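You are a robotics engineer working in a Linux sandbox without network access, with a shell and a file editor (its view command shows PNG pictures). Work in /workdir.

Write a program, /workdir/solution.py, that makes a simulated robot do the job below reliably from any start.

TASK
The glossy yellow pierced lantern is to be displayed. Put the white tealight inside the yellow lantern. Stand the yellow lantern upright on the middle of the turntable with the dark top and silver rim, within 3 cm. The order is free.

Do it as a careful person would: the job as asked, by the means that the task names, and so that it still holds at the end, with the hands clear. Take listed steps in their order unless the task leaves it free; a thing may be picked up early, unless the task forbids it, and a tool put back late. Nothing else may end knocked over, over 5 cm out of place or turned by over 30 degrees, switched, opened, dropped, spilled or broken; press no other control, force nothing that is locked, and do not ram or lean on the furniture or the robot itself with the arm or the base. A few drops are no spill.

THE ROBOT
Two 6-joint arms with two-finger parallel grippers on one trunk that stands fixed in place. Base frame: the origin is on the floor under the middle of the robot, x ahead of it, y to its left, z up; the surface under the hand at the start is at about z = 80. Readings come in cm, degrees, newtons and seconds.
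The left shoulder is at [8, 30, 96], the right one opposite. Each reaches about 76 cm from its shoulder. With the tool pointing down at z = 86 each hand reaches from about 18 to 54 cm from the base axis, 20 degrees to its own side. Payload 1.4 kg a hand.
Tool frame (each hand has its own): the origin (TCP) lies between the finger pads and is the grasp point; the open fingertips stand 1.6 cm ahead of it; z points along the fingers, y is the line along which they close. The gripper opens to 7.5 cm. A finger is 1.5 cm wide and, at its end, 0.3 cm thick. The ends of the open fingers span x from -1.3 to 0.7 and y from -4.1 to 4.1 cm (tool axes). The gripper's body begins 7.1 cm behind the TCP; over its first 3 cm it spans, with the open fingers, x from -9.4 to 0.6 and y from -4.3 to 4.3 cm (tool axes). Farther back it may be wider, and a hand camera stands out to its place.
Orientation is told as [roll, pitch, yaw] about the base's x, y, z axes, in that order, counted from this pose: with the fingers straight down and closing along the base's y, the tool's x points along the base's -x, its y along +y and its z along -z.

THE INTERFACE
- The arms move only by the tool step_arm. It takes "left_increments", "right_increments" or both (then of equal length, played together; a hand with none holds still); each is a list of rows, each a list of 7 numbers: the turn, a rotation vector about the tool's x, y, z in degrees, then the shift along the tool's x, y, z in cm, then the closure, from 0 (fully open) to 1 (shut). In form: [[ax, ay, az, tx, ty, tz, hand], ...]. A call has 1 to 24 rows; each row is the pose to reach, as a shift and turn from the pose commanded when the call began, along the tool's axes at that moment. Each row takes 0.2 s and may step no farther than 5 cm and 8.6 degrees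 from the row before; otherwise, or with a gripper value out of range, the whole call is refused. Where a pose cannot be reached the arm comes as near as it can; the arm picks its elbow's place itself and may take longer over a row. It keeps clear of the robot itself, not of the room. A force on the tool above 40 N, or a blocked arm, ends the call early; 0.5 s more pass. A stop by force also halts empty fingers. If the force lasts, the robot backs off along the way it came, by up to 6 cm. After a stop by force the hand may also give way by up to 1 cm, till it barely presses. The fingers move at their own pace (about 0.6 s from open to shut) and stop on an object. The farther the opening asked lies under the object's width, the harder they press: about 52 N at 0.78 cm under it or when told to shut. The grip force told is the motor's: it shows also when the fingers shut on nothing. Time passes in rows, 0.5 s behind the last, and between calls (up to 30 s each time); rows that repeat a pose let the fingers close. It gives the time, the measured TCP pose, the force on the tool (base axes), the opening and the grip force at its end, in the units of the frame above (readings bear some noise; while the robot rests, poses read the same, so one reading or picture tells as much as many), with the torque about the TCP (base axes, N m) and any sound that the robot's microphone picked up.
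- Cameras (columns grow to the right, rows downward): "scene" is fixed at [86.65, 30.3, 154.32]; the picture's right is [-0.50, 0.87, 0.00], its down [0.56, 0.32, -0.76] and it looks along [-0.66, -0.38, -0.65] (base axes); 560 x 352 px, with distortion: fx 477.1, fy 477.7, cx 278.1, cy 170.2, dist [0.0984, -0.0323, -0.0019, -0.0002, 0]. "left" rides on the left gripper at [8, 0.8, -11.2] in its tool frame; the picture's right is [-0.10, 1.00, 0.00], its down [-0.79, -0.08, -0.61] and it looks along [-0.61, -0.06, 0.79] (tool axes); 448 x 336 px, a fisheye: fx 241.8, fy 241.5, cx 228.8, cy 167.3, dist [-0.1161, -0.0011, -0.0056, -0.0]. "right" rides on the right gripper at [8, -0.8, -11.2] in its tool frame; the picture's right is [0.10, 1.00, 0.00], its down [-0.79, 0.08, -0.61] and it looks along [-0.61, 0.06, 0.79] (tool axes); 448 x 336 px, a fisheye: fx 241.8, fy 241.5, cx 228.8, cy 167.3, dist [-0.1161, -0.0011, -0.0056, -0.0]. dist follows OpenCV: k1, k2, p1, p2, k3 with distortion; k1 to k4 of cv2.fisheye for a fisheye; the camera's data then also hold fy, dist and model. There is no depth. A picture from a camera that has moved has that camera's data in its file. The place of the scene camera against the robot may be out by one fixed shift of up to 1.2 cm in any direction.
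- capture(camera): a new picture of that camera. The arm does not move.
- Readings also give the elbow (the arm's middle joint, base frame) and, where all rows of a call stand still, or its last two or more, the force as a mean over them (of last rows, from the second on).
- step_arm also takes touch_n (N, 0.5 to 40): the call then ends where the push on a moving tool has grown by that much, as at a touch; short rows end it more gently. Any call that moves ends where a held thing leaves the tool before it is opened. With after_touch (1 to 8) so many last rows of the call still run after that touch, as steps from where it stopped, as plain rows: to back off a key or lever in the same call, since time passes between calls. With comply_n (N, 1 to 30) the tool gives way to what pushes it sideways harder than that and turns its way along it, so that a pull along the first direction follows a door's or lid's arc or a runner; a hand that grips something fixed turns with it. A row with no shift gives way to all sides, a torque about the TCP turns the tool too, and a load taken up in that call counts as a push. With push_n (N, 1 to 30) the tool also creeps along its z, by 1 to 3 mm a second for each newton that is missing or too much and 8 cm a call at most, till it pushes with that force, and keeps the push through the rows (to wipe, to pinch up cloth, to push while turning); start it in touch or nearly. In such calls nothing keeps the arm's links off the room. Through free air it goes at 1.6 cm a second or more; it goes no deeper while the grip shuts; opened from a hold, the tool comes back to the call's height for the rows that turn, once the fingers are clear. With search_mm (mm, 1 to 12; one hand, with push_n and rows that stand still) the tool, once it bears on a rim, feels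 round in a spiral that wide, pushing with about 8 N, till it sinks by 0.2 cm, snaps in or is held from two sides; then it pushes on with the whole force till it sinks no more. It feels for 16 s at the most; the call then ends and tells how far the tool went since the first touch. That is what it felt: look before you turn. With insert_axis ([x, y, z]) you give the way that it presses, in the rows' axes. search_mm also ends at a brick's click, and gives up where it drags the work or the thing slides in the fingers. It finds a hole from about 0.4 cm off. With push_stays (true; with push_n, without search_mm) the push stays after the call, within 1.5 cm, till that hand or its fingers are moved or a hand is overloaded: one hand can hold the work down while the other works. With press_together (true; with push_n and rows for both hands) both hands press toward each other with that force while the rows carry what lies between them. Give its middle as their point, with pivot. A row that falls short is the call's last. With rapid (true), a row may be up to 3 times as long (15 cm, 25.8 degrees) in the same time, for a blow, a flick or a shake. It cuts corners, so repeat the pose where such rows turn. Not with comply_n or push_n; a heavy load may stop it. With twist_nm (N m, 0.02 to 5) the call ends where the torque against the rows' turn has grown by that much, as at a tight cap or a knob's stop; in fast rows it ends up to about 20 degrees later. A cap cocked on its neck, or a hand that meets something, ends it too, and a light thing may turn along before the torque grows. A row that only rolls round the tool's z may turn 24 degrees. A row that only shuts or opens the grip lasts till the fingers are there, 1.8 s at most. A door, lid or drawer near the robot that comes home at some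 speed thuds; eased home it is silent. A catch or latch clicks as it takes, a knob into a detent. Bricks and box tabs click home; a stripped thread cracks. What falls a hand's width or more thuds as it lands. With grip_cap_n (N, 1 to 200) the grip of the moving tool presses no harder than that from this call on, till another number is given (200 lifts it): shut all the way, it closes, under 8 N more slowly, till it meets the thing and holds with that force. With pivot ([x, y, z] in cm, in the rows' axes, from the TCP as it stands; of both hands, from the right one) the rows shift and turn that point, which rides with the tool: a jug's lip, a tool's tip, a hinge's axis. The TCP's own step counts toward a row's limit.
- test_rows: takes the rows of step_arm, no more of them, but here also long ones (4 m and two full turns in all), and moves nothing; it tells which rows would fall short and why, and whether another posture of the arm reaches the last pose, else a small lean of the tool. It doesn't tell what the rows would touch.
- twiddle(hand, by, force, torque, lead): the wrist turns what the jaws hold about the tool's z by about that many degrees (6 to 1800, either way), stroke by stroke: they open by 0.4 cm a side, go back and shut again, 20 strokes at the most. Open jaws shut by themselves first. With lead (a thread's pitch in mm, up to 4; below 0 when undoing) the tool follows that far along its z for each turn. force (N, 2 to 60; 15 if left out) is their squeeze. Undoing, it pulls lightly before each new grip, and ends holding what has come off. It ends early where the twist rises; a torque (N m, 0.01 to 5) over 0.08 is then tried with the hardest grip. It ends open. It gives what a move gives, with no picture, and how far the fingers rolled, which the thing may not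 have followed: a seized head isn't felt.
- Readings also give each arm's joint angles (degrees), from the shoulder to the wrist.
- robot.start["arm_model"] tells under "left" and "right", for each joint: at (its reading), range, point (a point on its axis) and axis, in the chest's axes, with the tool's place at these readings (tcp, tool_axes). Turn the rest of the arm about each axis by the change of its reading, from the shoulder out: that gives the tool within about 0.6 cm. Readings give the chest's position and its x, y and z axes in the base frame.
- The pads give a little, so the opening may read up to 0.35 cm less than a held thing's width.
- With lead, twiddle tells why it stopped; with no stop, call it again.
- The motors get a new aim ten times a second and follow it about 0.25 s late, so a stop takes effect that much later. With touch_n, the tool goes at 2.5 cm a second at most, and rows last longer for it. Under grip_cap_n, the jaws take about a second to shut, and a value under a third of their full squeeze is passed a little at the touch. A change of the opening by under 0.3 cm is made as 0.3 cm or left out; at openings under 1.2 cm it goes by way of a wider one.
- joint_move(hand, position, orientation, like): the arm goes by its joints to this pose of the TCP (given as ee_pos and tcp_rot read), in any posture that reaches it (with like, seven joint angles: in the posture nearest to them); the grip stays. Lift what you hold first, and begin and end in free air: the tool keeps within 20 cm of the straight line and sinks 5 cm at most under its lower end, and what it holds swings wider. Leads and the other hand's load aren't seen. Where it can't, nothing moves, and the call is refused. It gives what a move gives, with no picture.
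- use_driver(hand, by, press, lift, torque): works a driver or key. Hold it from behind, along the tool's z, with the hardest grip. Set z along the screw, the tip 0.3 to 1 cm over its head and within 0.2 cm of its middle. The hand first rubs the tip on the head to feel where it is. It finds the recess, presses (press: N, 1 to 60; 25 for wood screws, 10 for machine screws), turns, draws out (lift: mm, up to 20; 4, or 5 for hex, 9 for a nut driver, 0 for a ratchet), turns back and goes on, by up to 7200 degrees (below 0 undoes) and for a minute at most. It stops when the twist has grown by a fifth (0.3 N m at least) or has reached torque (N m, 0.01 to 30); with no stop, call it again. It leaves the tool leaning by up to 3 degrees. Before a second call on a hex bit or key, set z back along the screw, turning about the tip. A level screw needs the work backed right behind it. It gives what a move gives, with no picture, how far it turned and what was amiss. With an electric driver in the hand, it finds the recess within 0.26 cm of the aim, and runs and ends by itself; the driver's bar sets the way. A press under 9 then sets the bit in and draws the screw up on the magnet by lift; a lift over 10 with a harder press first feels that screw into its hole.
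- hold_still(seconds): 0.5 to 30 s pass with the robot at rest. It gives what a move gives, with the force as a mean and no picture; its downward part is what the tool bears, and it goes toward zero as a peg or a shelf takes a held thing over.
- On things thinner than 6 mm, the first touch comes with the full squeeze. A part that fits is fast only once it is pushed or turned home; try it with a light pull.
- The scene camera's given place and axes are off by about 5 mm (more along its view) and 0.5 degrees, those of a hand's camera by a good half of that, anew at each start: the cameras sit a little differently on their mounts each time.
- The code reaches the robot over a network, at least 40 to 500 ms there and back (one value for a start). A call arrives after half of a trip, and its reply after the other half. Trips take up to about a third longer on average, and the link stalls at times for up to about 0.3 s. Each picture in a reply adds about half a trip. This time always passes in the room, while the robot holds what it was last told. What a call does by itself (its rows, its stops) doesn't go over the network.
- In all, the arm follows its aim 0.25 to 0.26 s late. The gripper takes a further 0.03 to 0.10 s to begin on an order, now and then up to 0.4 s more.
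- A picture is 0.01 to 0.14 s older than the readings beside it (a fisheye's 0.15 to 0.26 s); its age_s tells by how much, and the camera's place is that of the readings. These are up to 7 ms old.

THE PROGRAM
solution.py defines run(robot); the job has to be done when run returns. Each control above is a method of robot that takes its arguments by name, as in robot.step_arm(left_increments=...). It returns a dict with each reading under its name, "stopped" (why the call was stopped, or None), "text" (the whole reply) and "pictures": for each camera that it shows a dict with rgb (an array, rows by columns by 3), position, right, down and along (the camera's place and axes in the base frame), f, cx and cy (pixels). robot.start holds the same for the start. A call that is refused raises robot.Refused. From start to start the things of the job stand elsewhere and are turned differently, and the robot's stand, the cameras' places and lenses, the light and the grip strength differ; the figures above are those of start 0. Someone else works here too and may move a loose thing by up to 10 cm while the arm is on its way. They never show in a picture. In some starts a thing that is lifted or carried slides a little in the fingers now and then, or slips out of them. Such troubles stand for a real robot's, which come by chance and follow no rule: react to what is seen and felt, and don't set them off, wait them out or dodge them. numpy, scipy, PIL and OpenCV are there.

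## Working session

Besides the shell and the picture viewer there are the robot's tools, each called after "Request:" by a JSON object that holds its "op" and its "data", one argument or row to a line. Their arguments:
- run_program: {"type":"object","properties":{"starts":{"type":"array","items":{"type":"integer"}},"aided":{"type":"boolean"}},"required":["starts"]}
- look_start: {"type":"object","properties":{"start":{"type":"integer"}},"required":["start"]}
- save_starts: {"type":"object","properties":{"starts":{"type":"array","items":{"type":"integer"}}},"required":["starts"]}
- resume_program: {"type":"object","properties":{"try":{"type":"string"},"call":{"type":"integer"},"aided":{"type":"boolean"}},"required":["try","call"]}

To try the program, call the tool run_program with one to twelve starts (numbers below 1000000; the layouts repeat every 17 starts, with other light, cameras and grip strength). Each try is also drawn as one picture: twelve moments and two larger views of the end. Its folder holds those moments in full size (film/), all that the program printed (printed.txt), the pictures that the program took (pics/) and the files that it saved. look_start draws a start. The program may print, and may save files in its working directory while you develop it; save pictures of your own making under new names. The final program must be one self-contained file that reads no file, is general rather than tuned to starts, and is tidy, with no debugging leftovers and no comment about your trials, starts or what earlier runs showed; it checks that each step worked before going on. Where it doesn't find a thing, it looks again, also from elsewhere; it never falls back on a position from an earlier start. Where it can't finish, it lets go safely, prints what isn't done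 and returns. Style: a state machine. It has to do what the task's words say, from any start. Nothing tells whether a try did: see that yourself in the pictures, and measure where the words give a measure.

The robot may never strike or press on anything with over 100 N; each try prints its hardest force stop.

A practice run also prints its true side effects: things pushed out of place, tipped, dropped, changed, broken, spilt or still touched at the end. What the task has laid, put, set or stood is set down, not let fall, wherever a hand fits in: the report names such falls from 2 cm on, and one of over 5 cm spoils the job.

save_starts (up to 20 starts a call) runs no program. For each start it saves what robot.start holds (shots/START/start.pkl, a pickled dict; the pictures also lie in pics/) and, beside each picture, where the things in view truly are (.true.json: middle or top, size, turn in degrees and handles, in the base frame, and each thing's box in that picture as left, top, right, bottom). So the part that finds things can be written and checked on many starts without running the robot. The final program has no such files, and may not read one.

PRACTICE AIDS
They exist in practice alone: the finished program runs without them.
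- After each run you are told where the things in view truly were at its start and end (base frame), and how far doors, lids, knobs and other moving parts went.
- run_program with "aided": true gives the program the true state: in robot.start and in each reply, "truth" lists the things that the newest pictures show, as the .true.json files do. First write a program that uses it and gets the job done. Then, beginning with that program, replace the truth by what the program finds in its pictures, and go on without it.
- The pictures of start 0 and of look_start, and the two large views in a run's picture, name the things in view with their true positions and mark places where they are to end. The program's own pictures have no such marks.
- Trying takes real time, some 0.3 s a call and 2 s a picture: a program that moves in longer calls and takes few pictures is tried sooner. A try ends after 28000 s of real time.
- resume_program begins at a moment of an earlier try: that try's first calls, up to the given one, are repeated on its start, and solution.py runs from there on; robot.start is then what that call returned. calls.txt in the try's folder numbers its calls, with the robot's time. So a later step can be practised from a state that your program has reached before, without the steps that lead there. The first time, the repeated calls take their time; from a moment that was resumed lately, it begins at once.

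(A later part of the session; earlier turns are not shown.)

```bash
cd /workdir && cat src/b_vision.py
```

```text
# ---------------------------------------------------------------- pictures

class View:
    """A picture with its camera model and the mask of the pixels that show the room."""

    def __init__(self, picture):
        self.rgb = cv2.GaussianBlur(picture["rgb"].astype(np.float32), (0, 0), 0.6)
        red, green, blue = np.moveaxis(self.rgb, -1, 0)
        self.grey = self.rgb.mean(-1)
        self.log_grey = np.log(self.grey + 8)
        self.yellowness = (red + green) / 2 - blue
        self.yellow = ((green - blue > 0.5 * green + 4) & (red > 1.08 * green)).astype(np.uint8)
        self.tint = (self.rgb.max(-1) - self.rgb.min(-1)) / (self.rgb.max(-1) + 15)
        axes = np.array([picture["right"], picture["down"], picture["along"]], float).T
        self.pose = Pose(np.array(picture["position"], float), Rotation.from_matrix(axes).as_matrix())
        self.focal = np.array([picture["f"], picture.get("fy", picture["f"])], float)
        self.centre = np.array([picture["cx"], picture["cy"]], float)
        self.dist = np.array(picture.get("dist", np.zeros(5)), float)
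        self.fisheye = picture.get("model") == "fisheye"
        self.usable = np.zeros(self.grey.shape, np.uint8)
        self.usable[2:-2, 2:-2] = 1
        if self.fisheye:
            rows, cols = np.indices(self.grey.shape)
            self.usable[np.hypot(cols - self.centre[0], rows - self.centre[1]) > 0.49 * cols.shape[1]] = 0

    def at(self, pose):
        view = copy.copy(self)
        view.pose = pose
        return view

    def _pixels(self, q):
        k = self.dist
        if self.fisheye:
            radius = np.hypot(q[..., 0], q[..., 1]) + 1e-12
            angle = np.minimum(np.arctan2(radius, q[..., 2]), 1.35)
            a2 = angle ** 2
            xy = q[..., :2] * (angle * (1 + a2 * (k[0] + a2 * (k[1] + a2 * (k[2] + a2 * k[3])))) / radius)[..., None]
        else:
            x, y = np.moveaxis(q[..., :2] / np.maximum(q[..., 2:], 1e-3), -1, 0)
            r2 = np.minimum(x * x + y * y, 1.5)
            gain = 1 + r2 * (k[0] + r2 * (k[1] + r2 * k[4]))
            xy = np.stack([x * gain + 2 * k[2] * x * y + k[3] * (r2 + 2 * x * x),
                           y * gain + 2 * k[3] * x * y + k[2] * (r2 + 2 * y * y)], -1)
        return xy * self.focal + self.centre

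    def project(self, points):
        return self._pixels((np.asarray(points, float) - self.pose.p) @ self.pose.R)

    def rays(self, pixels):
        wanted = (np.asarray(pixels, float) - self.centre) / self.focal
        xy = wanted.copy()
        for _ in range(20):
            radius = np.linalg.norm(xy, axis=-1, keepdims=True) + 1e-12
            q = np.concatenate([xy * np.sin(radius) / radius, np.cos(radius)] if self.fisheye
                               else [xy, np.ones_like(radius)], -1)
            xy = xy + wanted - (self._pixels(q) - self.centre) / self.focal
        return unit(q) @ self.pose.R.T

    def on_plane(self, pixels, z):
        ray = self.rays(pixels)
        return self.pose.p + ray * ((z - self.pose.p[2]) / np.minimum(ray[..., 2:], -1e-3))

    def shows(self, pixels):
        return sample(self.usable, pixels, cv2.INTER_NEAREST, cv2.BORDER_CONSTANT) > 0

    def hide(self, points, margin=3):
        """Masks out what the convex body with these corners covers."""
        cover = np.zeros_like(self.usable)
        cv2.fillConvexPoly(cover, cv2.convexHull(self.project(points).round().astype(np.int32)), 1)
        self.usable[cv2.dilate(cover, np.ones((2 * margin + 1,) * 2, np.uint8)) > 0] = 0

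    def from_above(self, low, high, z, cell):
        """A grid on a level plane and the pixels that show it."""
        x, y = np.meshgrid(np.arange(low[0], high[0], cell), np.arange(low[1], high[1], cell), indexing="ij")
        grid = np.stack([x, y, np.full_like(x, z)], -1)
        return grid, self.project(grid)


def sample(image, pixels, method=cv2.INTER_CUBIC, border=cv2.BORDER_REPLICATE):
    table = np.clip(pixels, -1e4, 1e4).astype(np.float32).reshape(-1, pixels.shape[-2], 2)
    values = cv2.remap(image, table, None, method, borderMode=border)
    return values.reshape(pixels.shape[:-1] + image.shape[2:])


def find_edges(view, image, pixels, normals, reach):
    """Searches along the normals for a fall of the image's value (any change, if it has colours).

    Gives the edges' pixels and their strengths.
    """
    offsets = np.arange(-reach - 1, reach + 1.01, 0.5)
    lines = pixels[:, None] + offsets[:, None] * normals[:, None]
    along = (normals[:, ::-1] * [1, -1])[:, None]
    values = sum(sample(image, lines + k * along) for k in (-1, 0, 1)) / 3
    fall = values[:, :-2] - values[:, 2:]
    if fall.ndim == 3:
        fall = np.linalg.norm(fall, axis=-1)
    before, here, after = fall[:, :-2], fall[:, 1:-1], fall[:, 2:]
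    offsets = offsets[2:-2]
    peak = (here > before) & (here >= after) & (here > 0) & view.shows(lines)[:, 2:-2]
    merit = np.where(peak, np.sqrt(np.abs(here)) * np.exp(-(offsets / reach) ** 2), 0)
    best = np.arange(len(pixels)), merit.argmax(1)
    a, b, c = before[best], here[best], after[best]
    offset = offsets[best[1]] + np.clip(0.25 * (a - c) / np.minimum(a - 2 * b + c, -1e-6), -0.5, 0.5)
    return pixels + offset[:, None] * normals, np.where(peak[best], b, 0)


def robust_fit(misfit, start, mean, information, softness, rounds=4):
    """Gauss-Newton with a Cauchy loss and a Gaussian prior; gives the estimate and its information."""
    x = np.array(start, float)
    for _ in range(rounds):
        r = misfit(x)
        jacobian = np.stack([(misfit(x + 1e-3 * e) - r) / 1e-3 for e in np.eye(len(x))], 1)
        weighted = jacobian.T / (1 + (r / softness) ** 2)
        total = information + weighted @ jacobian
        x -= np.linalg.solve(total, weighted @ r + information @ (x - mean))
    return x, total


def camera_mount(view, opening):
    """The shift of a hand camera on its mount, told by the fingers' outline; the view is in tool axes."""
    pieces = [(0, 5), (1, 5), (2, 3), (3, 3), (4, 1), (6, 3), (7, 4), (8, 5)]
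    points, ways = [], []
    for side, outline in zip((1, -1), both_fingers(FINGER_OUTLINE, opening)):
        for i, count in pieces:
            for part in (np.arange(count) + 0.5) / count:
                points.append(outline[i] + part * (outline[i + 1] - outline[i]))
                ways.append(side * (outline[i + 1] - outline[i]))
    points, ways, shift = np.array(points), np.array(ways), np.zeros(3)
    for reach in (12, 8, 5, 3, 2):
        pixels = view.project(points - shift)
        normals = unit(view.project(points - shift + 0.01 * ways) - pixels)[:, ::-1] * [-1, 1]
        edges, strength = find_edges(view, -view.log_grey, pixels, normals, reach)
        found = strength > 0.05
        shift, _ = robust_fit(lambda s: ((view.project(points - s) - edges) * normals).sum(1)[found],
                              shift, np.zeros(3), np.eye(3) / 0.3 ** 2, max(0.4, reach / 4))
    return shift


@dataclass
class Shape:
    """A convex thing, as its outline is found in a picture."""
    points: np.ndarray
    samples: int
    image: str
    contrast: float

    def outline(self, eye):
        """Evenly spaced points of the silhouette; the eye is given in the thing's own frame."""
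        ahead = unit(self.points.mean(0) - eye)
        across = unit(np.cross(ahead, [0.3, 0.5, 0.81]))
        q = self.points - eye
        flat = np.stack([q @ across, q @ np.cross(ahead, across)], -1) / np.maximum(q @ ahead, 0.3)[:, None]
        corners = ConvexHull(flat, qhull_options="QJ").vertices
        corners = np.r_[corners, corners[0]]
        length = np.r_[0, np.cumsum(np.linalg.norm(np.diff(np.arctan(flat[corners]), axis=0), axis=1))]
        marks = (np.arange(self.samples) + 0.5) * length[-1] / self.samples
        return np.stack([np.interp(marks, length, self.points[corners, i]) for i in range(3)], -1)


SHAPES = {"lantern": Shape(solid(LANTERN_PROFILE), 90, "yellowness", 5.0),
          "tealight": Shape(ring(WAX_R, WAX_H), 36, "log_grey", 0.012),
          "turntable": Shape(solid(PLATTER_PROFILE), 120, "rgb", 7.0)}


@dataclass
class Sighting:
    """A shape fitted to a picture, with the edges that bear it out."""
    pose: Pose
    points: np.ndarray
    edges: np.ndarray
    normals: np.ndarray
    in_view: float
    matched: float

    def misfit(self, view, pose):
        return ((view.project(pose.carry(self.points)) - self.edges) * self.normals).sum(1)


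def fit_shape(view, shape, guess, reaches, height_sd=1.5, tilt_sd=3.0):
    """Fits a thing's place and tilt to the edges near its expected outline."""
    def placed(x):
        return Pose(guess.p + x[:3], guess.R @ turn([x[3], x[4], 0]))

    information = np.diag(np.array([10.0, 10.0, height_sd, tilt_sd, tilt_sd]) ** -2)
    x = np.zeros(5)
    for reach in reaches:
        pose = placed(x)
        points = shape.outline(pose.inverse().carry(view.pose.p))
        pixels = view.project(pose.carry(points))
        normals = unit(np.roll(pixels, -1, 0) - np.roll(pixels, 1, 0))[:, ::-1] * [1, -1]
        normals *= np.sign(((pixels - pixels.mean(0)) * normals).sum())
        edges, strength = find_edges(view, getattr(view, shape.image), pixels, normals, reach)
        shown = view.shows(pixels)
        found = shown & (strength > shape.contrast)
        seen = Sighting(pose, points[found], edges[found], normals[found], shown.mean(), 0.0)
        if found.sum() < 6:
            return seen
        x, _ = robust_fit(lambda v: seen.misfit(view, placed(v)), x, np.zeros(5), information,
                          max(0.5, reach / 4), rounds=3)
    seen.pose = placed(x)
    seen.matched = (np.abs(seen.misfit(view, seen.pose)) < 1.0).sum() / shape.samples
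    return seen


def pixels_per_cm(view, place):
    return view.focal[0] / np.linalg.norm(place - view.pose.p)


def narrowing(reach):
    """Search widths in pixels, from this one down."""
    return [r for r in (20, 13, 9, 6, 4) if r <= reach] + [3, 2, 2]


def upright(place):
    return Pose(np.array(place, float), np.eye(3))


def peaks(score, count, apart):
    """The cells of the highest local maxima."""
    local = (score == cv2.dilate(score, np.ones((apart, apart), np.uint8))) & (score > 0)
    cells = np.argwhere(local)
    return [tuple(c) for c in cells[np.argsort(-score[local])[:count]]]


def shifted(image, offset):
    """The image's values at this offset from each cell."""
    matrix = np.array([[1, 0, offset[1]], [0, 1, offset[0]]], np.float32)
    return cv2.warpAffine(image, matrix, image.shape[::-1], flags=cv2.INTER_LINEAR | cv2.WARP_INVERSE_MAP)


def find_lantern(view, low, high, z):
    """The lantern standing at this height: the yellow patch that has its outline and size."""
    mask = cv2.morphologyEx(view.yellow * view.usable, cv2.MORPH_CLOSE, np.ones((5, 5), np.uint8))
    best = None
    for contour in cv2.findContours(mask, cv2.RETR_EXTERNAL, cv2.CHAIN_APPROX_SIMPLE)[0]:
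        hull = cv2.moments(cv2.convexHull(contour))
        if hull["m00"] < 120:
            continue
        middle = view.on_plane(np.array([hull["m10"], hull["m01"]]) / hull["m00"], z + LANTERN_H / 2)
        scale = pixels_per_cm(view, middle)
        if (middle[:2] < low).any() or (middle[:2] > high).any() or hull["m00"] < 15 * scale ** 2:
            continue
        for offset in [np.zeros(3)] + [3 * level(a) for a in range(0, 360, 60)]:
            guess = upright([*(middle + offset)[:2], z])
            seen = fit_shape(view, SHAPES["lantern"], guess, narrowing(2.5 * scale))
            if best is None or seen.matched > best.matched:
                best = seen
            if best.matched > 0.7:
                break
    return best if best and best.matched > max(0.3, 0.45 * best.in_view) else None


def stands_upright(seen):
    """Whether a sighting of the lantern bears out the whole outline of a standing one."""
    return bool(seen) and seen.matched > 0.66 * seen.in_view and seen.pose.R[2, 2] > np.cos(np.radians(15))


def find_turntable(view, low, high, z):
    """The turntable: the one large circle at the platter's height."""
    cell, radius = 0.5, PLATTER_PROFILE[0][0] + 0.2
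    grid, pixels = view.from_above(low - radius - 2, high + radius + 2, z + PLATTER_H, cell)
    shown = cv2.erode(view.shows(pixels).astype(np.uint8), np.ones((5, 5), np.uint8))
    top = cv2.GaussianBlur(sample(view.log_grey, pixels), (0, 0), 0.8)
    gx, gy = np.gradient(top)
    size = np.hypot(gx, gy) + 1e-6
    weight = shown * np.minimum(size / 0.05, 1) / size ** 2
    n = int(radius / cell) + 4
    x, y = np.mgrid[-n:n + 1, -n:n + 1] * cell
    band = np.exp(-((np.hypot(x, y) - radius) / 0.7) ** 2)
    band /= band.sum() * (x * x + y * y + 1e-6)
    score = sum(cv2.filter2D((weight * field).astype(np.float32), -1, band * kernel, borderType=cv2.BORDER_CONSTANT)
                for field, kernel in ((gx * gx - gy * gy, x * x - y * y), (2 * gx * gy, 2 * x * y)))
    score[((grid[..., :2] < low) | (grid[..., :2] > high)).any(-1)] = 0
    fits = [fit_shape(view, SHAPES["turntable"], upright([*grid[c][:2], z]),
                      narrowing(pixels_per_cm(view, grid[c]))) for c in peaks(score, 4, 3)]
    best = max(fits, key=lambda seen: seen.matched, default=None)
    return best if best and best.matched > max(0.35, 0.55 * best.in_view) else None


def find_tealight(view, low, high, z):
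    """The tealight: a small, plain, pale disc with a sharp dark outline, on a ground of its own shade."""
    cell = 0.2
    grid, pixels = view.from_above(low - 3, high + 3, z + WAX_H, cell)
    shown = view.shows(pixels).astype(np.float32)
    top = sample(view.log_grey, pixels)
    tinted = (sample(view.tint, pixels) > 0.3).astype(np.float32)
    middle = cv2.GaussianBlur(top, (0, 0), 0.6 / cell)
    score, count = np.zeros_like(top), np.zeros_like(top)
    for way in ring(1 / cell, 0, 24):
        core, wax, near, far, ground = (shifted(top, r * way) for r in (0.8, 1.35, 1.8, 2.05, 2.7))
        usable = shifted(shown, 1.35 * way) * shifted(shown, 2.05 * way)
        sharp = np.clip((wax - np.minimum(near, far) - 1.5 * np.abs(core - wax)) / 0.07, -1, 1)
        uneven = np.clip(np.abs(wax - middle) / 0.1 - 0.5, 0, 1)
        alien = 0.7 * np.clip(np.abs(ground - middle) / 0.3 - 1, 0, 1) * shifted(shown, 2.7 * way)
        score += usable * (sharp - uneven - alien - shifted(tinted, way) - shifted(tinted, 2.3 * way))
        count += usable
    score = score / np.maximum(count, 20)
    score[middle < np.percentile(view.log_grey[view.usable > 0], 90) - 1.0] = 0
    score[((grid[..., :2] < low) | (grid[..., :2] > high)).any(-1)] = 0
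    best, best_merit = None, 1.3
    for c in peaks(score, 4, 9):
        seen = fit_shape(view, SHAPES["tealight"], upright([*grid[c][:2], z]),
                         narrowing(0.3 * pixels_per_cm(view, grid[c])), height_sd=1.0, tilt_sd=1.0)
        if score[c] > 0.5 and score[c] + seen.matched > best_merit:
            best, best_merit = seen, score[c] + seen.matched
    return best


def pale_area_inside(view, lantern):
    """How many cm^2 look white at a tealight's height in the lantern, and how many show through its mouth."""
    cell, height = 0.15, LANTERN_FLOOR + WAX_H
    grid, pixels = view.from_above(lantern[:2] - 4, lantern[:2] + 4, lantern[2] + height, cell)
    to_eye = view.pose.p - grid
    at_mouth = grid + to_eye * (LANTERN_H - height) / to_eye[..., 2:]
    shown = view.shows(pixels) & (gap(grid, lantern) < 3.4) & (gap(at_mouth, lantern) < MOUTH_R - 0.15)
    red, _, blue = np.moveaxis(sample(view.rgb, pixels), -1, 0)
    return (shown & (blue > 0.4 * red)).sum() * cell ** 2, shown.sum() * cell ** 2


def bare_table(view, grid, lantern):
    """Which places of the grid look like the table around the lantern."""
    pixels = view.project(grid)
    colour, shown = np.log(sample(view.rgb, pixels, cv2.INTER_LINEAR) + 8), view.shows(pixels)
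    around = colour[shown & (gap(grid, lantern) < 18)]
    if len(around) < 200:
        return np.zeros(shown.shape, bool)
    ratio = colour - np.median(around[around.mean(1) >= np.percentile(around.mean(1), 75)], 0)
    return shown & (ratio.mean(-1) > -0.55) & (np.ptp(ratio, axis=-1) < 0.2)


FINDERS = {"turntable": find_turntable, "lantern": find_lantern, "tealight": find_tealight}
```

```bash
cd /workdir && cat src/c_world.py src/d_arm.py
```

```text
# ---------------------------------------------------------------- what is known of the room

class World:
    """A Kalman filter over the things' places and the errors of the scene camera and of both hands.

    A camera's or hand's error is a turn and a shift along its own axes. A thing's place is its foot's middle.
    """
    WORKSPACE = np.array([20.0, -60.0]), np.array([75.0, 45.0])

    def __init__(self, start):
        names = [("scene", 6), ("right", 6), ("left", 6), ("turntable", 3), ("lantern", 3), ("tealight", 3)]
        ends = np.cumsum([size for _, size in names])
        self.slot = {name: np.arange(end - size, end) for (name, size), end in zip(names, ends)}
        self.x = np.zeros(ends[-1])
        self.cov = np.diag(np.array([0.5] * 3 + [0.8] * 3 + [1.5, 2.5, 3.5, 0.6, 0.5, 0.6] * 2 + [20, 20, 0.15] * 3) ** 2)
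        self.known = set()
        self.posture = {hand: read_pose(start, hand) for hand in HANDS}
        self.mount = {}
        for name in FINDERS:
            self.x[self.slot[name][2]] = TABLE_Z
        for hand in HANDS:
            view = View(start["pictures"][hand])
            in_tool = self.posture[hand].inverse() @ view.pose
            self.mount[hand] = in_tool.shifted(camera_mount(view.at(in_tool), start[hand + "_gripper_width"]))

    def __getitem__(self, name):
        return self.x[self.slot[name]].copy()

    def error(self, name, values=None):
        values = self[name] if values is None else values
        return Pose(values[3:], turn(values[:3]))

    def assume(self, name, place, sd=5.0, height_sd=0.15):
        """Drops what was known of a thing's place in favour of this rough one."""
        slot = self.slot[name]
        self.x[slot] = place
        self.cov[slot, :] = self.cov[:, slot] = 0
        self.cov[slot, slot] = np.array([sd, sd, height_sd]) ** 2
        self.known.add(name)

    def forget(self, name):
        self.assume(name, [*self[name][:2], TABLE_Z], sd=20.0)
        self.known.discard(name)

    def view(self, picture, camera, reply):
        """The picture with its camera where it is believed to be, and the hand's own parts masked out."""
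        view = View(picture)
        view.camera, view.read, view.mount = camera, view.pose, upright(np.zeros(3))
        if camera in HANDS:
            view.read, view.mount = read_pose(reply, camera), self.mount[camera]
            self._drift(camera, view.read)
            own = view.at(view.mount)
            for part in (FINGER_OUTLINE[2:9], FINGER_ROOT):
                for corners in both_fingers(part, reply[camera + "_gripper_width"]):
                    own.hide(corners)
            own.hide([[x, y, z] for x in (0.9, -9) for y in (-5, 5) for z in (-6.1, -12)])
        view.pose = view.read @ self.error(camera) @ view.mount
        return view

    def _drift(self, hand, pose):
        """A hand's error changes a little with its posture."""
        last, self.posture[hand] = self.posture[hand], pose
        way = np.linalg.norm(pose.p - last.p) + 0.3 * np.linalg.norm(turn_between(last.R, pose.R))
        slot = self.slot[hand]
        self.cov[slot, slot] += np.array([0.5, 0.5, 0.4, 0.2, 0.2, 0.2]) ** 2 * min(0.1 + way / 20, 1.5)

    def observe(self, view, names, within=14.0):
        """Looks for these things, learns from those it finds and gives their sightings."""
        found = {}
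        for name in names:
            place = self[name]
            low, high = (place[:2] - within, place[:2] + within) if name in self.known else self.WORKSPACE
            seen, z = FINDERS[name](view, low, high, place[2]), place[2]
            if name == "lantern" and name not in self.known and "turntable" in self.known:
                middle = self["turntable"] + PLATTER_H * UP
                above = find_lantern(view, middle[:2] - PLATTER_R, middle[:2] + PLATTER_R, middle[2])
                if above and (not seen or abs(above.pose.p[2] - middle[2]) < abs(seen.pose.p[2] - z)):
                    seen, z = above, middle[2]
            if seen:
                if name not in self.known or self._surprise(view, name, seen) > 4.0:
                    self.assume(name, [*seen.pose.p[:2], z])
                found[name] = seen
        if found:
            self.learn(view, found)
        return found

    def _surprise(self, view, name, seen):
        """By how many standard deviations the bearing of a sighting differs from the expected one."""
        middle = SHAPES[name].points.mean(0)
        slots = np.r_[self.slot[view.camera], self.slot[name]]

        def pixel(x):
            return view.at(view.read @ self.error(view.camera, x[:6]) @ view.mount).project(x[6:] + middle)

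        x = self.x[slots]
        jacobian = np.stack([(pixel(x + 1e-3 * e) - pixel(x)) / 1e-3 for e in np.eye(len(x))], 1)
        floor = 0.15 * pixels_per_cm(view, seen.pose.p) + 1
        spread = jacobian @ self.cov[np.ix_(slots, slots)] @ jacobian.T + floor ** 2 * np.eye(2)
        miss = view.project(seen.pose.carry(middle)) - pixel(x)
        return np.sqrt(miss @ np.linalg.solve(spread, miss))

    def learn(self, view, found):
        slots = np.concatenate([self.slot[name] for name in (view.camera, *found)])
        pixel_sd = 2.0

        def misfit(x):
            moved = view.at(view.read @ self.error(view.camera, x[:6]) @ view.mount)
            return np.concatenate([seen.misfit(moved, upright(place)) for seen, place
                                   in zip(found.values(), x[6:].reshape(-1, 3))]) / pixel_sd

        mean, information = self.x[slots], np.linalg.inv(self.cov[np.ix_(slots, slots)])
        x, _ = robust_fit(misfit, mean, mean, information, 5.0, rounds=3)
        x, total = robust_fit(misfit, x, mean, information, 0.8 / pixel_sd)
        gain = self.cov[:, slots] @ information
        self.x += gain @ (x - mean)
        self.cov += gain @ (np.linalg.inv(total) - self.cov[np.ix_(slots, slots)]) @ gain.T
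        view.pose = view.read @ self.error(view.camera) @ view.mount


# ---------------------------------------------------------------- reach and clearance

SHOULDER = {"right": np.array([6.0, -30.0, 96.0]), "left": np.array([6.0, 30.0, 96.0])}
JOINT_RANGE = np.array([[-148, 148], [-88, 118], [-88, 88], [2, 178], [-118, 118]], float)
UPPER_ARM, FOREARM, WRIST_LINK, WRIST_TO_TCP = 26.39, 25.23, 7.39, np.array([4.39, 0.0, 16.64])
ELBOW_OFFSET, FULL_STRETCH = 13.77, 51.4

# The gripper's body and its camera, in tool axes. They keep above whatever lies about on the table.
HAND_BODY = np.array([[x, y, z] for x in (0.7, -4.4, -9.4) for y in (-4.6, 0, 4.6) for z in (-7.1, -11, -18)]
                     + [[x, y, z] for x in (4.5, 7, 9.3) for y in (-2, 2) for z in (-9.9, -12.5)])
CLUTTER_Z = TABLE_Z + 3.0


def aim(azimuth, tilt, lean=0.0):
    """Tool axes with the fingers tilted from straight down toward this azimuth and the hand leaning to the right."""
    ahead = level(azimuth)
    yawed = np.stack([ahead, np.cross(UP, ahead), np.broadcast_to(UP, ahead.shape)], -1)
    return yawed @ turn([lean, 0, 0]) @ tool_axes(0, -tilt, 0)


def bearing(hand, place):
    offset = place - SHOULDER[hand]
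    return np.degrees(np.arctan2(offset[..., 1], offset[..., 0]))


def reach_room(hand, place, axes):
    """About how many cm these tool poses lie within the arm's reach; below 0 they are out of it."""
    x, z = axes[..., 0], axes[..., 2]
    wrist = place - axes @ WRIST_TO_TCP
    swing = bearing(hand, wrist)
    ahead, left = level(swing), level(swing + 90)
    link = unit(z - dot(z, left)[..., None] * left)
    arm = wrist - WRIST_LINK * link - SHOULDER[hand]
    out, up = dot(arm, ahead) - 2.0, arm[..., 2]
    bend = np.arccos(np.clip((out ** 2 + up ** 2 - UPPER_ARM ** 2 - FOREARM ** 2) / (2 * UPPER_ARM * FOREARM), -1, 1))
    shoulder = np.arctan2(out, up) - np.arctan2(FOREARM * np.sin(bend), UPPER_ARM + FOREARM * np.cos(bend))
    pitch = np.arctan2(dot(link, ahead), link[..., 2]) % (2 * np.pi) - shoulder - bend - np.radians(ELBOW_OFFSET)
    yaw, yaw_axis = np.arccos(np.clip(dot(z, left), -1, 1)), np.cross(left, link)
    roll = np.arctan2(dot(np.cross(yaw_axis, x), z), dot(yaw_axis, x))
    joints = np.degrees(np.stack([np.radians(swing), shoulder, pitch, yaw, roll], -1))
    to_ends = np.minimum(joints - JOINT_RANGE[:, 0], JOINT_RANGE[:, 1] - joints).min(-1)
    return np.minimum(FULL_STRETCH - np.hypot(out, up), to_ends / 3)


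def clear_of(points, foot, radius, height):
    """The least distance of each set of points from an upright cylinder."""
    beside, above = gap(points, foot) - radius, points[..., 2] - foot[2] - height
    return np.where((beside > 0) & (above > 0), np.hypot(beside, above), np.maximum(beside, above)).min(-1)
```

```bash
cd /workdir && cat src/e_plan.py src/f_hands.py
```

```text
# ---------------------------------------------------------------- planning

TEALIGHT_GRIP_H = 2.2       # the TCP above the tealight's foot
PINCH_OPENING = 4.6
CARRY_H = PLATTER_H + 3.3   # the lantern's foot above the table on its way to the platter
SHIFT_H = 1.2               # the same while it is shifted, perhaps from under the platter's edge
BESIDE_PLATTER = PLATTER_R + LANTERN_R + 3.0
TRAVEL_Z = 97.0
ENOUGH_ROOM, AMPLE_ROOM = 1.6, 3.0


def tealight_grip(place, azimuth, tilt):
    """The tool's pose that brings the fingertips to the tealight's sides."""
    back = 0.25 + 0.025 * (tilt - 20)
    return Pose(place + TEALIGHT_GRIP_H * UP - back * level(azimuth), aim(azimuth, tilt))


def release_pose(place, azimuth, tilt):
    """The tool's pose in the lantern's mouth; any deeper, the tapered fingers would wedge in it."""
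    depth, ahead = 3.0 - 0.04 * abs(tilt - 20), 0.04 * (tilt - 20)
    return Pose(place + (LANTERN_H - depth) * UP + ahead * level(azimuth), aim(azimuth, tilt))


def rim_pinch(place, azimuth, tilt, side):
    """The tool's pose for pinching the wall; side 1 is the lantern's left, seen along the azimuth.

    The pads go as deep as the gripper's body allows. They cross the rim along a chord, centred on the lantern.
    """
    axes = aim(0.0, tilt)
    depth = min(3.8, (axes @ HAND_BODY[0])[2] - 1.2)
    edges = FINGER_OUTLINE[5::-1] @ axes.T, np.r_[FINGER_OUTLINE[6:], FINGER_ROOT[3:4]] @ axes.T
    near, far = (np.interp(depth, edge[:, 2], edge[:, 0]) for edge in edges)
    radius = (LANTERN_R + np.sqrt(MOUTH_R ** 2 - ((far - near) / 2) ** 2)) / 2
    offset = side * radius * level(azimuth + 90) - (near + far) / 2 * level(azimuth)
    return Pose(place + (LANTERN_H - depth) * UP + offset, aim(azimuth, tilt, side * WALL_SLOPE))


def lift_top(place, turntable):
    """Where the lift of a lantern from this place ends: beside the platter and above it."""
    nearer = max(gap(place, turntable) - BESIDE_PLATTER, 0) * unit((turntable - place) * [1, 1, 0])
    return np.r_[(place + nearer)[:2], TABLE_Z + CARRY_H]


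def on_platter(place):
    return place[2] > TABLE_Z + PLATTER_H / 2


@dataclass
class Plan:
    """How a hand takes a thing and puts it down: one tilt for both, so that it stays upright."""
    hand: str
    tilt: float
    take: float
    put: float
    room: float
    merit: float
    side: int = 0
    goal: np.ndarray = None


class Planner:
    """Chooses hands and directions that keep clear of the joints' ends, the turntable and the lantern."""
    SWINGS = np.arange(-70.0, 70.1, 7.0)

    def __init__(self, world):
        self.world = world

    def room(self, hand, pose, opening, lantern, engaged=False):
        """The least room, in cm, at these tool poses. An engaged hand is meant to come close to the lantern."""
        read = self.world.error(hand).inverse()
        fingers = np.concatenate(both_fingers(np.r_[FINGER_OUTLINE[::2], FINGER_ROOT], opening))
        body, fingers = (pose.p[..., None, :] + part @ np.swapaxes(pose.R, -1, -2) for part in (HAND_BODY, fingers))
        whole = np.concatenate([body, fingers], -2)
        room = np.min([reach_room(hand, pose.p + pose.R @ read.p, pose.R @ read.R),
                       clear_of(whole, self.world["turntable"], PLATTER_R, PLATTER_H),
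                       body[..., 2].min(-1) - CLUTTER_Z], 0)
        return room if engaged else np.minimum(room, clear_of(whole, lantern, LANTERN_R, LANTERN_H))

    def _best_azimuth(self, hand, place, grip, ways, opening, lantern, engaged):
        """The best direction for a grip at a place and for these shifts from it: azimuth, room, merit."""
        azimuth = bearing(hand, place) + self.SWINGS
        poses = grip(azimuth).shifted(np.array([0 * UP, *ways])[:, None])
        room = self.room(hand, poses, opening, lantern, engaged).min(0)
        merit = np.minimum(room, AMPLE_ROOM) - 0.008 * np.abs(self.SWINGS)
        best = merit.argmax()
        return azimuth[best], room[best], merit[best]

    def tealight(self, lantern, held=None):
        """How to bring the tealight into a lantern standing there; held is the plan it was taken by."""
        place, plans = self.world["tealight"], []
        for hand in [held.hand] if held else HANDS:
            for tilt in held.tilt + np.array([0, -4, 4, -8, 8]) if held else (20, 24, 28, 32, 36):
                put = self._best_azimuth(hand, lantern, lambda a: release_pose(lantern, a, tilt),
                                         [5 * UP, 10 * UP], 4.2, lantern, True)
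                take = (held.take, *put[1:]) if held else self._best_azimuth(
                    hand, place, lambda a: tealight_grip(place, a, tilt), [6 * UP, 12 * UP], FULL_OPENING, lantern, False)
                merit = min(take[2], put[2]) + 0.1 * (take[2] + put[2]) - 0.08 * abs(tilt - 20)
                merit -= 0.06 * abs(tilt - held.tilt) if held else 0
                plans.append(Plan(hand, tilt, take[0], put[0], min(take[1], put[1]), merit))
        return max(plans, key=lambda plan: plan.merit)

    def lantern(self, place, goal, lift):
        """How to bring the lantern from that place to the goal; lift is the way by which it is first raised."""
        plans = []
        for hand in HANDS:
            for side in (1, -1):
                for tilt in (20, 25, 30, 35, 40, 45, 50):
                    take, put = (self._best_azimuth(hand, foot, lambda a: rim_pinch(foot, a, tilt, side),
                                                    ways, PINCH_OPENING, foot, True)
                                 for foot, ways in ((place, [8.5 * UP, 0.4 * lift, 0.7 * lift, lift]), (goal, [7 * UP])))
                    merit = min(take[2], put[2]) + 0.1 * (take[2] + put[2]) - 0.04 * (tilt - 20)
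                    plans.append(Plan(hand, tilt, take[0], put[0], min(take[1], put[1]), merit, side, goal))
        return max(plans, key=lambda plan: plan.merit)

    def display(self, place):
        """How to bring the lantern from that place onto the turntable."""
        turntable = self.world["turntable"]
        plan = self.lantern(place, turntable + PLATTER_H * UP, lift_top(place, turntable) - place)
        if not on_platter(place):
            plan.room = min(plan.room, gap(place, turntable) - PLATTER_R - LANTERN_R - 0.6)
        return plan

    def lookout(self, lantern):
        """A hand and a pose from which its camera sees the lantern's floor, or None."""
        for tilt in (16, 20, 24, 28):
            options = []
            for hand in HANDS:
                azimuth = bearing(hand, lantern) + self.SWINGS
                axes = aim(azimuth, tilt)
                eye = lantern + 26.0 * UP - 24.0 * np.tan(np.radians(tilt + 7)) * level(azimuth)
                poses = Pose(eye - axes @ self.world.mount[hand].p, axes)
                room = self.room(hand, poses, FULL_OPENING, lantern)
                options += [(min(r, AMPLE_ROOM) - 0.02 * abs(swing), hand, Pose(p, R))
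                            for r, swing, p, R in zip(room, self.SWINGS, poses.p, poses.R) if r > ENOUGH_ROOM]
            if options:
                return max(options, key=lambda option: option[0])[1:]
        return None

    def shift(self, views, tealight_out):
        """How to shift the lantern over bare table to a place from which the rest can be done, or None."""
        lantern, turntable, tealight = (self.world[name] for name in ("lantern", "turntable", "tealight"))
        grid = views[0].from_above(lantern[:2] - 32, lantern[:2] + 32, TABLE_Z, 0.5)[0]
        bare = np.any([bare_table(view, grid, lantern) for view in views], 0)
        taken = grid[~bare & (gap(grid, lantern) > LANTERN_R + 2)]
        options = []
        for distance in np.arange(4.0, 25.0, 2.0):
            for way in level(np.arange(0.0, 360.0, 15.0)):
                path = lantern + np.linspace(0, distance, 9)[:, None] * way
                to_platter = gap(path, turntable)
                if to_platter[-1] < BESIDE_PLATTER + 0.5 or to_platter.min() < min(to_platter[0] - 0.2, 22):
                    continue
                if tealight_out and (gap(path[1:], tealight) < np.linspace(7.5, 10, 8)).any():
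                    continue
                in_the_way = 0.25 * (gap(taken[:, None], path).min(1) < LANTERN_R + 1.5).sum()
                if in_the_way < 15:
                    options.append((0.04 * distance + 0.12 * in_the_way, path[-1]))
        best = None
        for cost, goal in sorted(options, key=lambda option: option[0]):
            if best and 1.2 * AMPLE_ROOM - cost < best.merit:
                break
            rest = [self.display(goal)] + ([self.tealight(goal)] if tealight_out else [])
            if min(step.room for step in rest) < 1.0:
                continue
            plan = self.lantern(lantern, goal, SHIFT_H * UP)
            tight = max(0.0, ENOUGH_ROOM + 0.8 - min(step.room for step in rest))
            plan.merit = np.mean([step.merit for step in (plan, *rest)]) - cost - tight
            if plan.room > 0.3 and (best is None or plan.merit > best.merit):
                best = plan
        return best


# ---------------------------------------------------------------- moving and looking

class Mishap(Exception):
    """A step did not go as planned."""


class Hands:
    """Moves the hands to true poses, with their errors as learnt so far, and takes pictures."""
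    MAX_ROWS = 24
    FAST, CARRYING, GENTLE = 3.5, 2.0, 0.8      # cm a row

    def __init__(self, robot, world):
        self.robot, self.world, self.reply = robot, world, robot.start
        self.closure = {hand: 0.0 for hand in HANDS}
        self.held_width = {hand: None for hand in HANDS}

    def pose(self, hand):
        return read_pose(self.reply, hand) @ self.world.error(hand)

    def width(self, hand):
        return self.reply[hand + "_gripper_width"]

    def holds(self, hand):
        wanted = self.held_width[hand]
        return wanted is not None and wanted[0] < self.width(hand) < wanted[1]

    def look(self, camera, names=(), hidden=None):
        """Takes a picture and learns from the named things in it; hidden are the corners of a held thing."""
        view = self.world.view(self.robot.capture(camera=camera)["pictures"][camera], camera, self.reply)
        if hidden is not None:
            view.hide(hidden)
        return view, self.world.observe(view, names)

    def _step(self, hand, rows, **options):
        rows = [[*map(float, row), self.closure[hand]] for row in rows]
        self.reply = self.robot.step_arm(**{hand + "_increments": rows}, **options)
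        if self.held_width[hand] and not self.holds(hand):
            raise Mishap("what the hand held has slipped out")
        if self.reply["stopped"]:
            raise Mishap(f"the arm was stopped: {self.reply['stopped']}")

    def move(self, hand, *waypoints, pace=FAST):
        """Goes through these poses along straight lines, easing in and out."""
        error = self.world.error(hand).inverse()
        corners = [read_pose(self.reply, hand)] + [pose @ error for pose in waypoints]
        path = []
        for a, b in zip(corners, corners[1:]):
            count = max(np.linalg.norm(b.p - a.p) / pace, np.linalg.norm(turn_between(a.R, b.R)) / 5.5)
            parts = np.linspace(0, 1, int(np.ceil(1.3 * count)) + 1)[1:]
            path += [a.toward(b, part - 0.3 * np.sin(2 * np.pi * part) / (2 * np.pi)) for part in parts]
        origin = corners[0]
        for first in range(0, len(path), self.MAX_ROWS):
            piece = path[first:first + self.MAX_ROWS]
            self._step(hand, [np.r_[turn_between(origin.R, pose.R), (pose.p - origin.p) @ origin.R] for pose in piece])
            origin = piece[-1]

    def settle(self, hand, target, within=0.25, pace=GENTLE, tries=3):
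        """Goes to a pose and corrects what the soft joints leave over; gives the remaining miss."""
        for _ in range(tries):
            self.move(hand, target, pace=pace)
            now = self.pose(hand)
            miss = np.linalg.norm(now.p - target.p)
            if miss < within and np.linalg.norm(turn_between(now.R, target.R)) < 2:
                break
        return miss

    def travel(self, hand, target, height=TRAVEL_Z, pace=FAST):
        """Goes up, over and down to a pose."""
        now = self.pose(hand)
        corners = [pose.shifted(max(height - pose.p[2], 0) * UP) for pose in (now, target)]
        self.move(hand, *corners, target, pace=pace)
        if np.linalg.norm(self.pose(hand).p - target.p) > 1.0:
            self.move(hand, target, pace=pace)

    def rise(self, hand, height, pace=CARRYING):
        now = self.pose(hand)
        if now.p[2] < height:
            self.move(hand, now.shifted((height - now.p[2]) * UP), pace=pace)

    def open(self, hand, width):
        self.held_width[hand] = None
        self.closure[hand] = float(np.clip(1 - width / FULL_OPENING, 0, 1))
        self._step(hand, np.zeros((3, 6)))

    def grip(self, hand, force, widths):
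        """Shuts the fingers and tells whether they have met something of such a width."""
        self.closure[hand] = 1.0
        self._step(hand, np.zeros((5, 6)), grip_cap_n=force)
        if widths[0] < self.width(hand) < widths[1]:
            self.held_width[hand] = widths
        return self.holds(hand)

    def set_down(self, hand, target):
        """Lowers a held thing toward this pose until the ground stops it, and eases the push."""
        self.settle(hand, target.shifted(1.5 * UP), within=0.7)
        for _ in range(7):
            before = self.pose(hand).p[2]
            self.move(hand, Pose(np.r_[target.p[:2], before - 0.8], target.R), pace=0.3)
            after = self.pose(hand).p[2]
            if before - after < 0.3 and after < target.p[2] + 0.8:
                break
        self.move(hand, self.pose(hand).shifted(0.6 * UP), pace=self.GENTLE)
```

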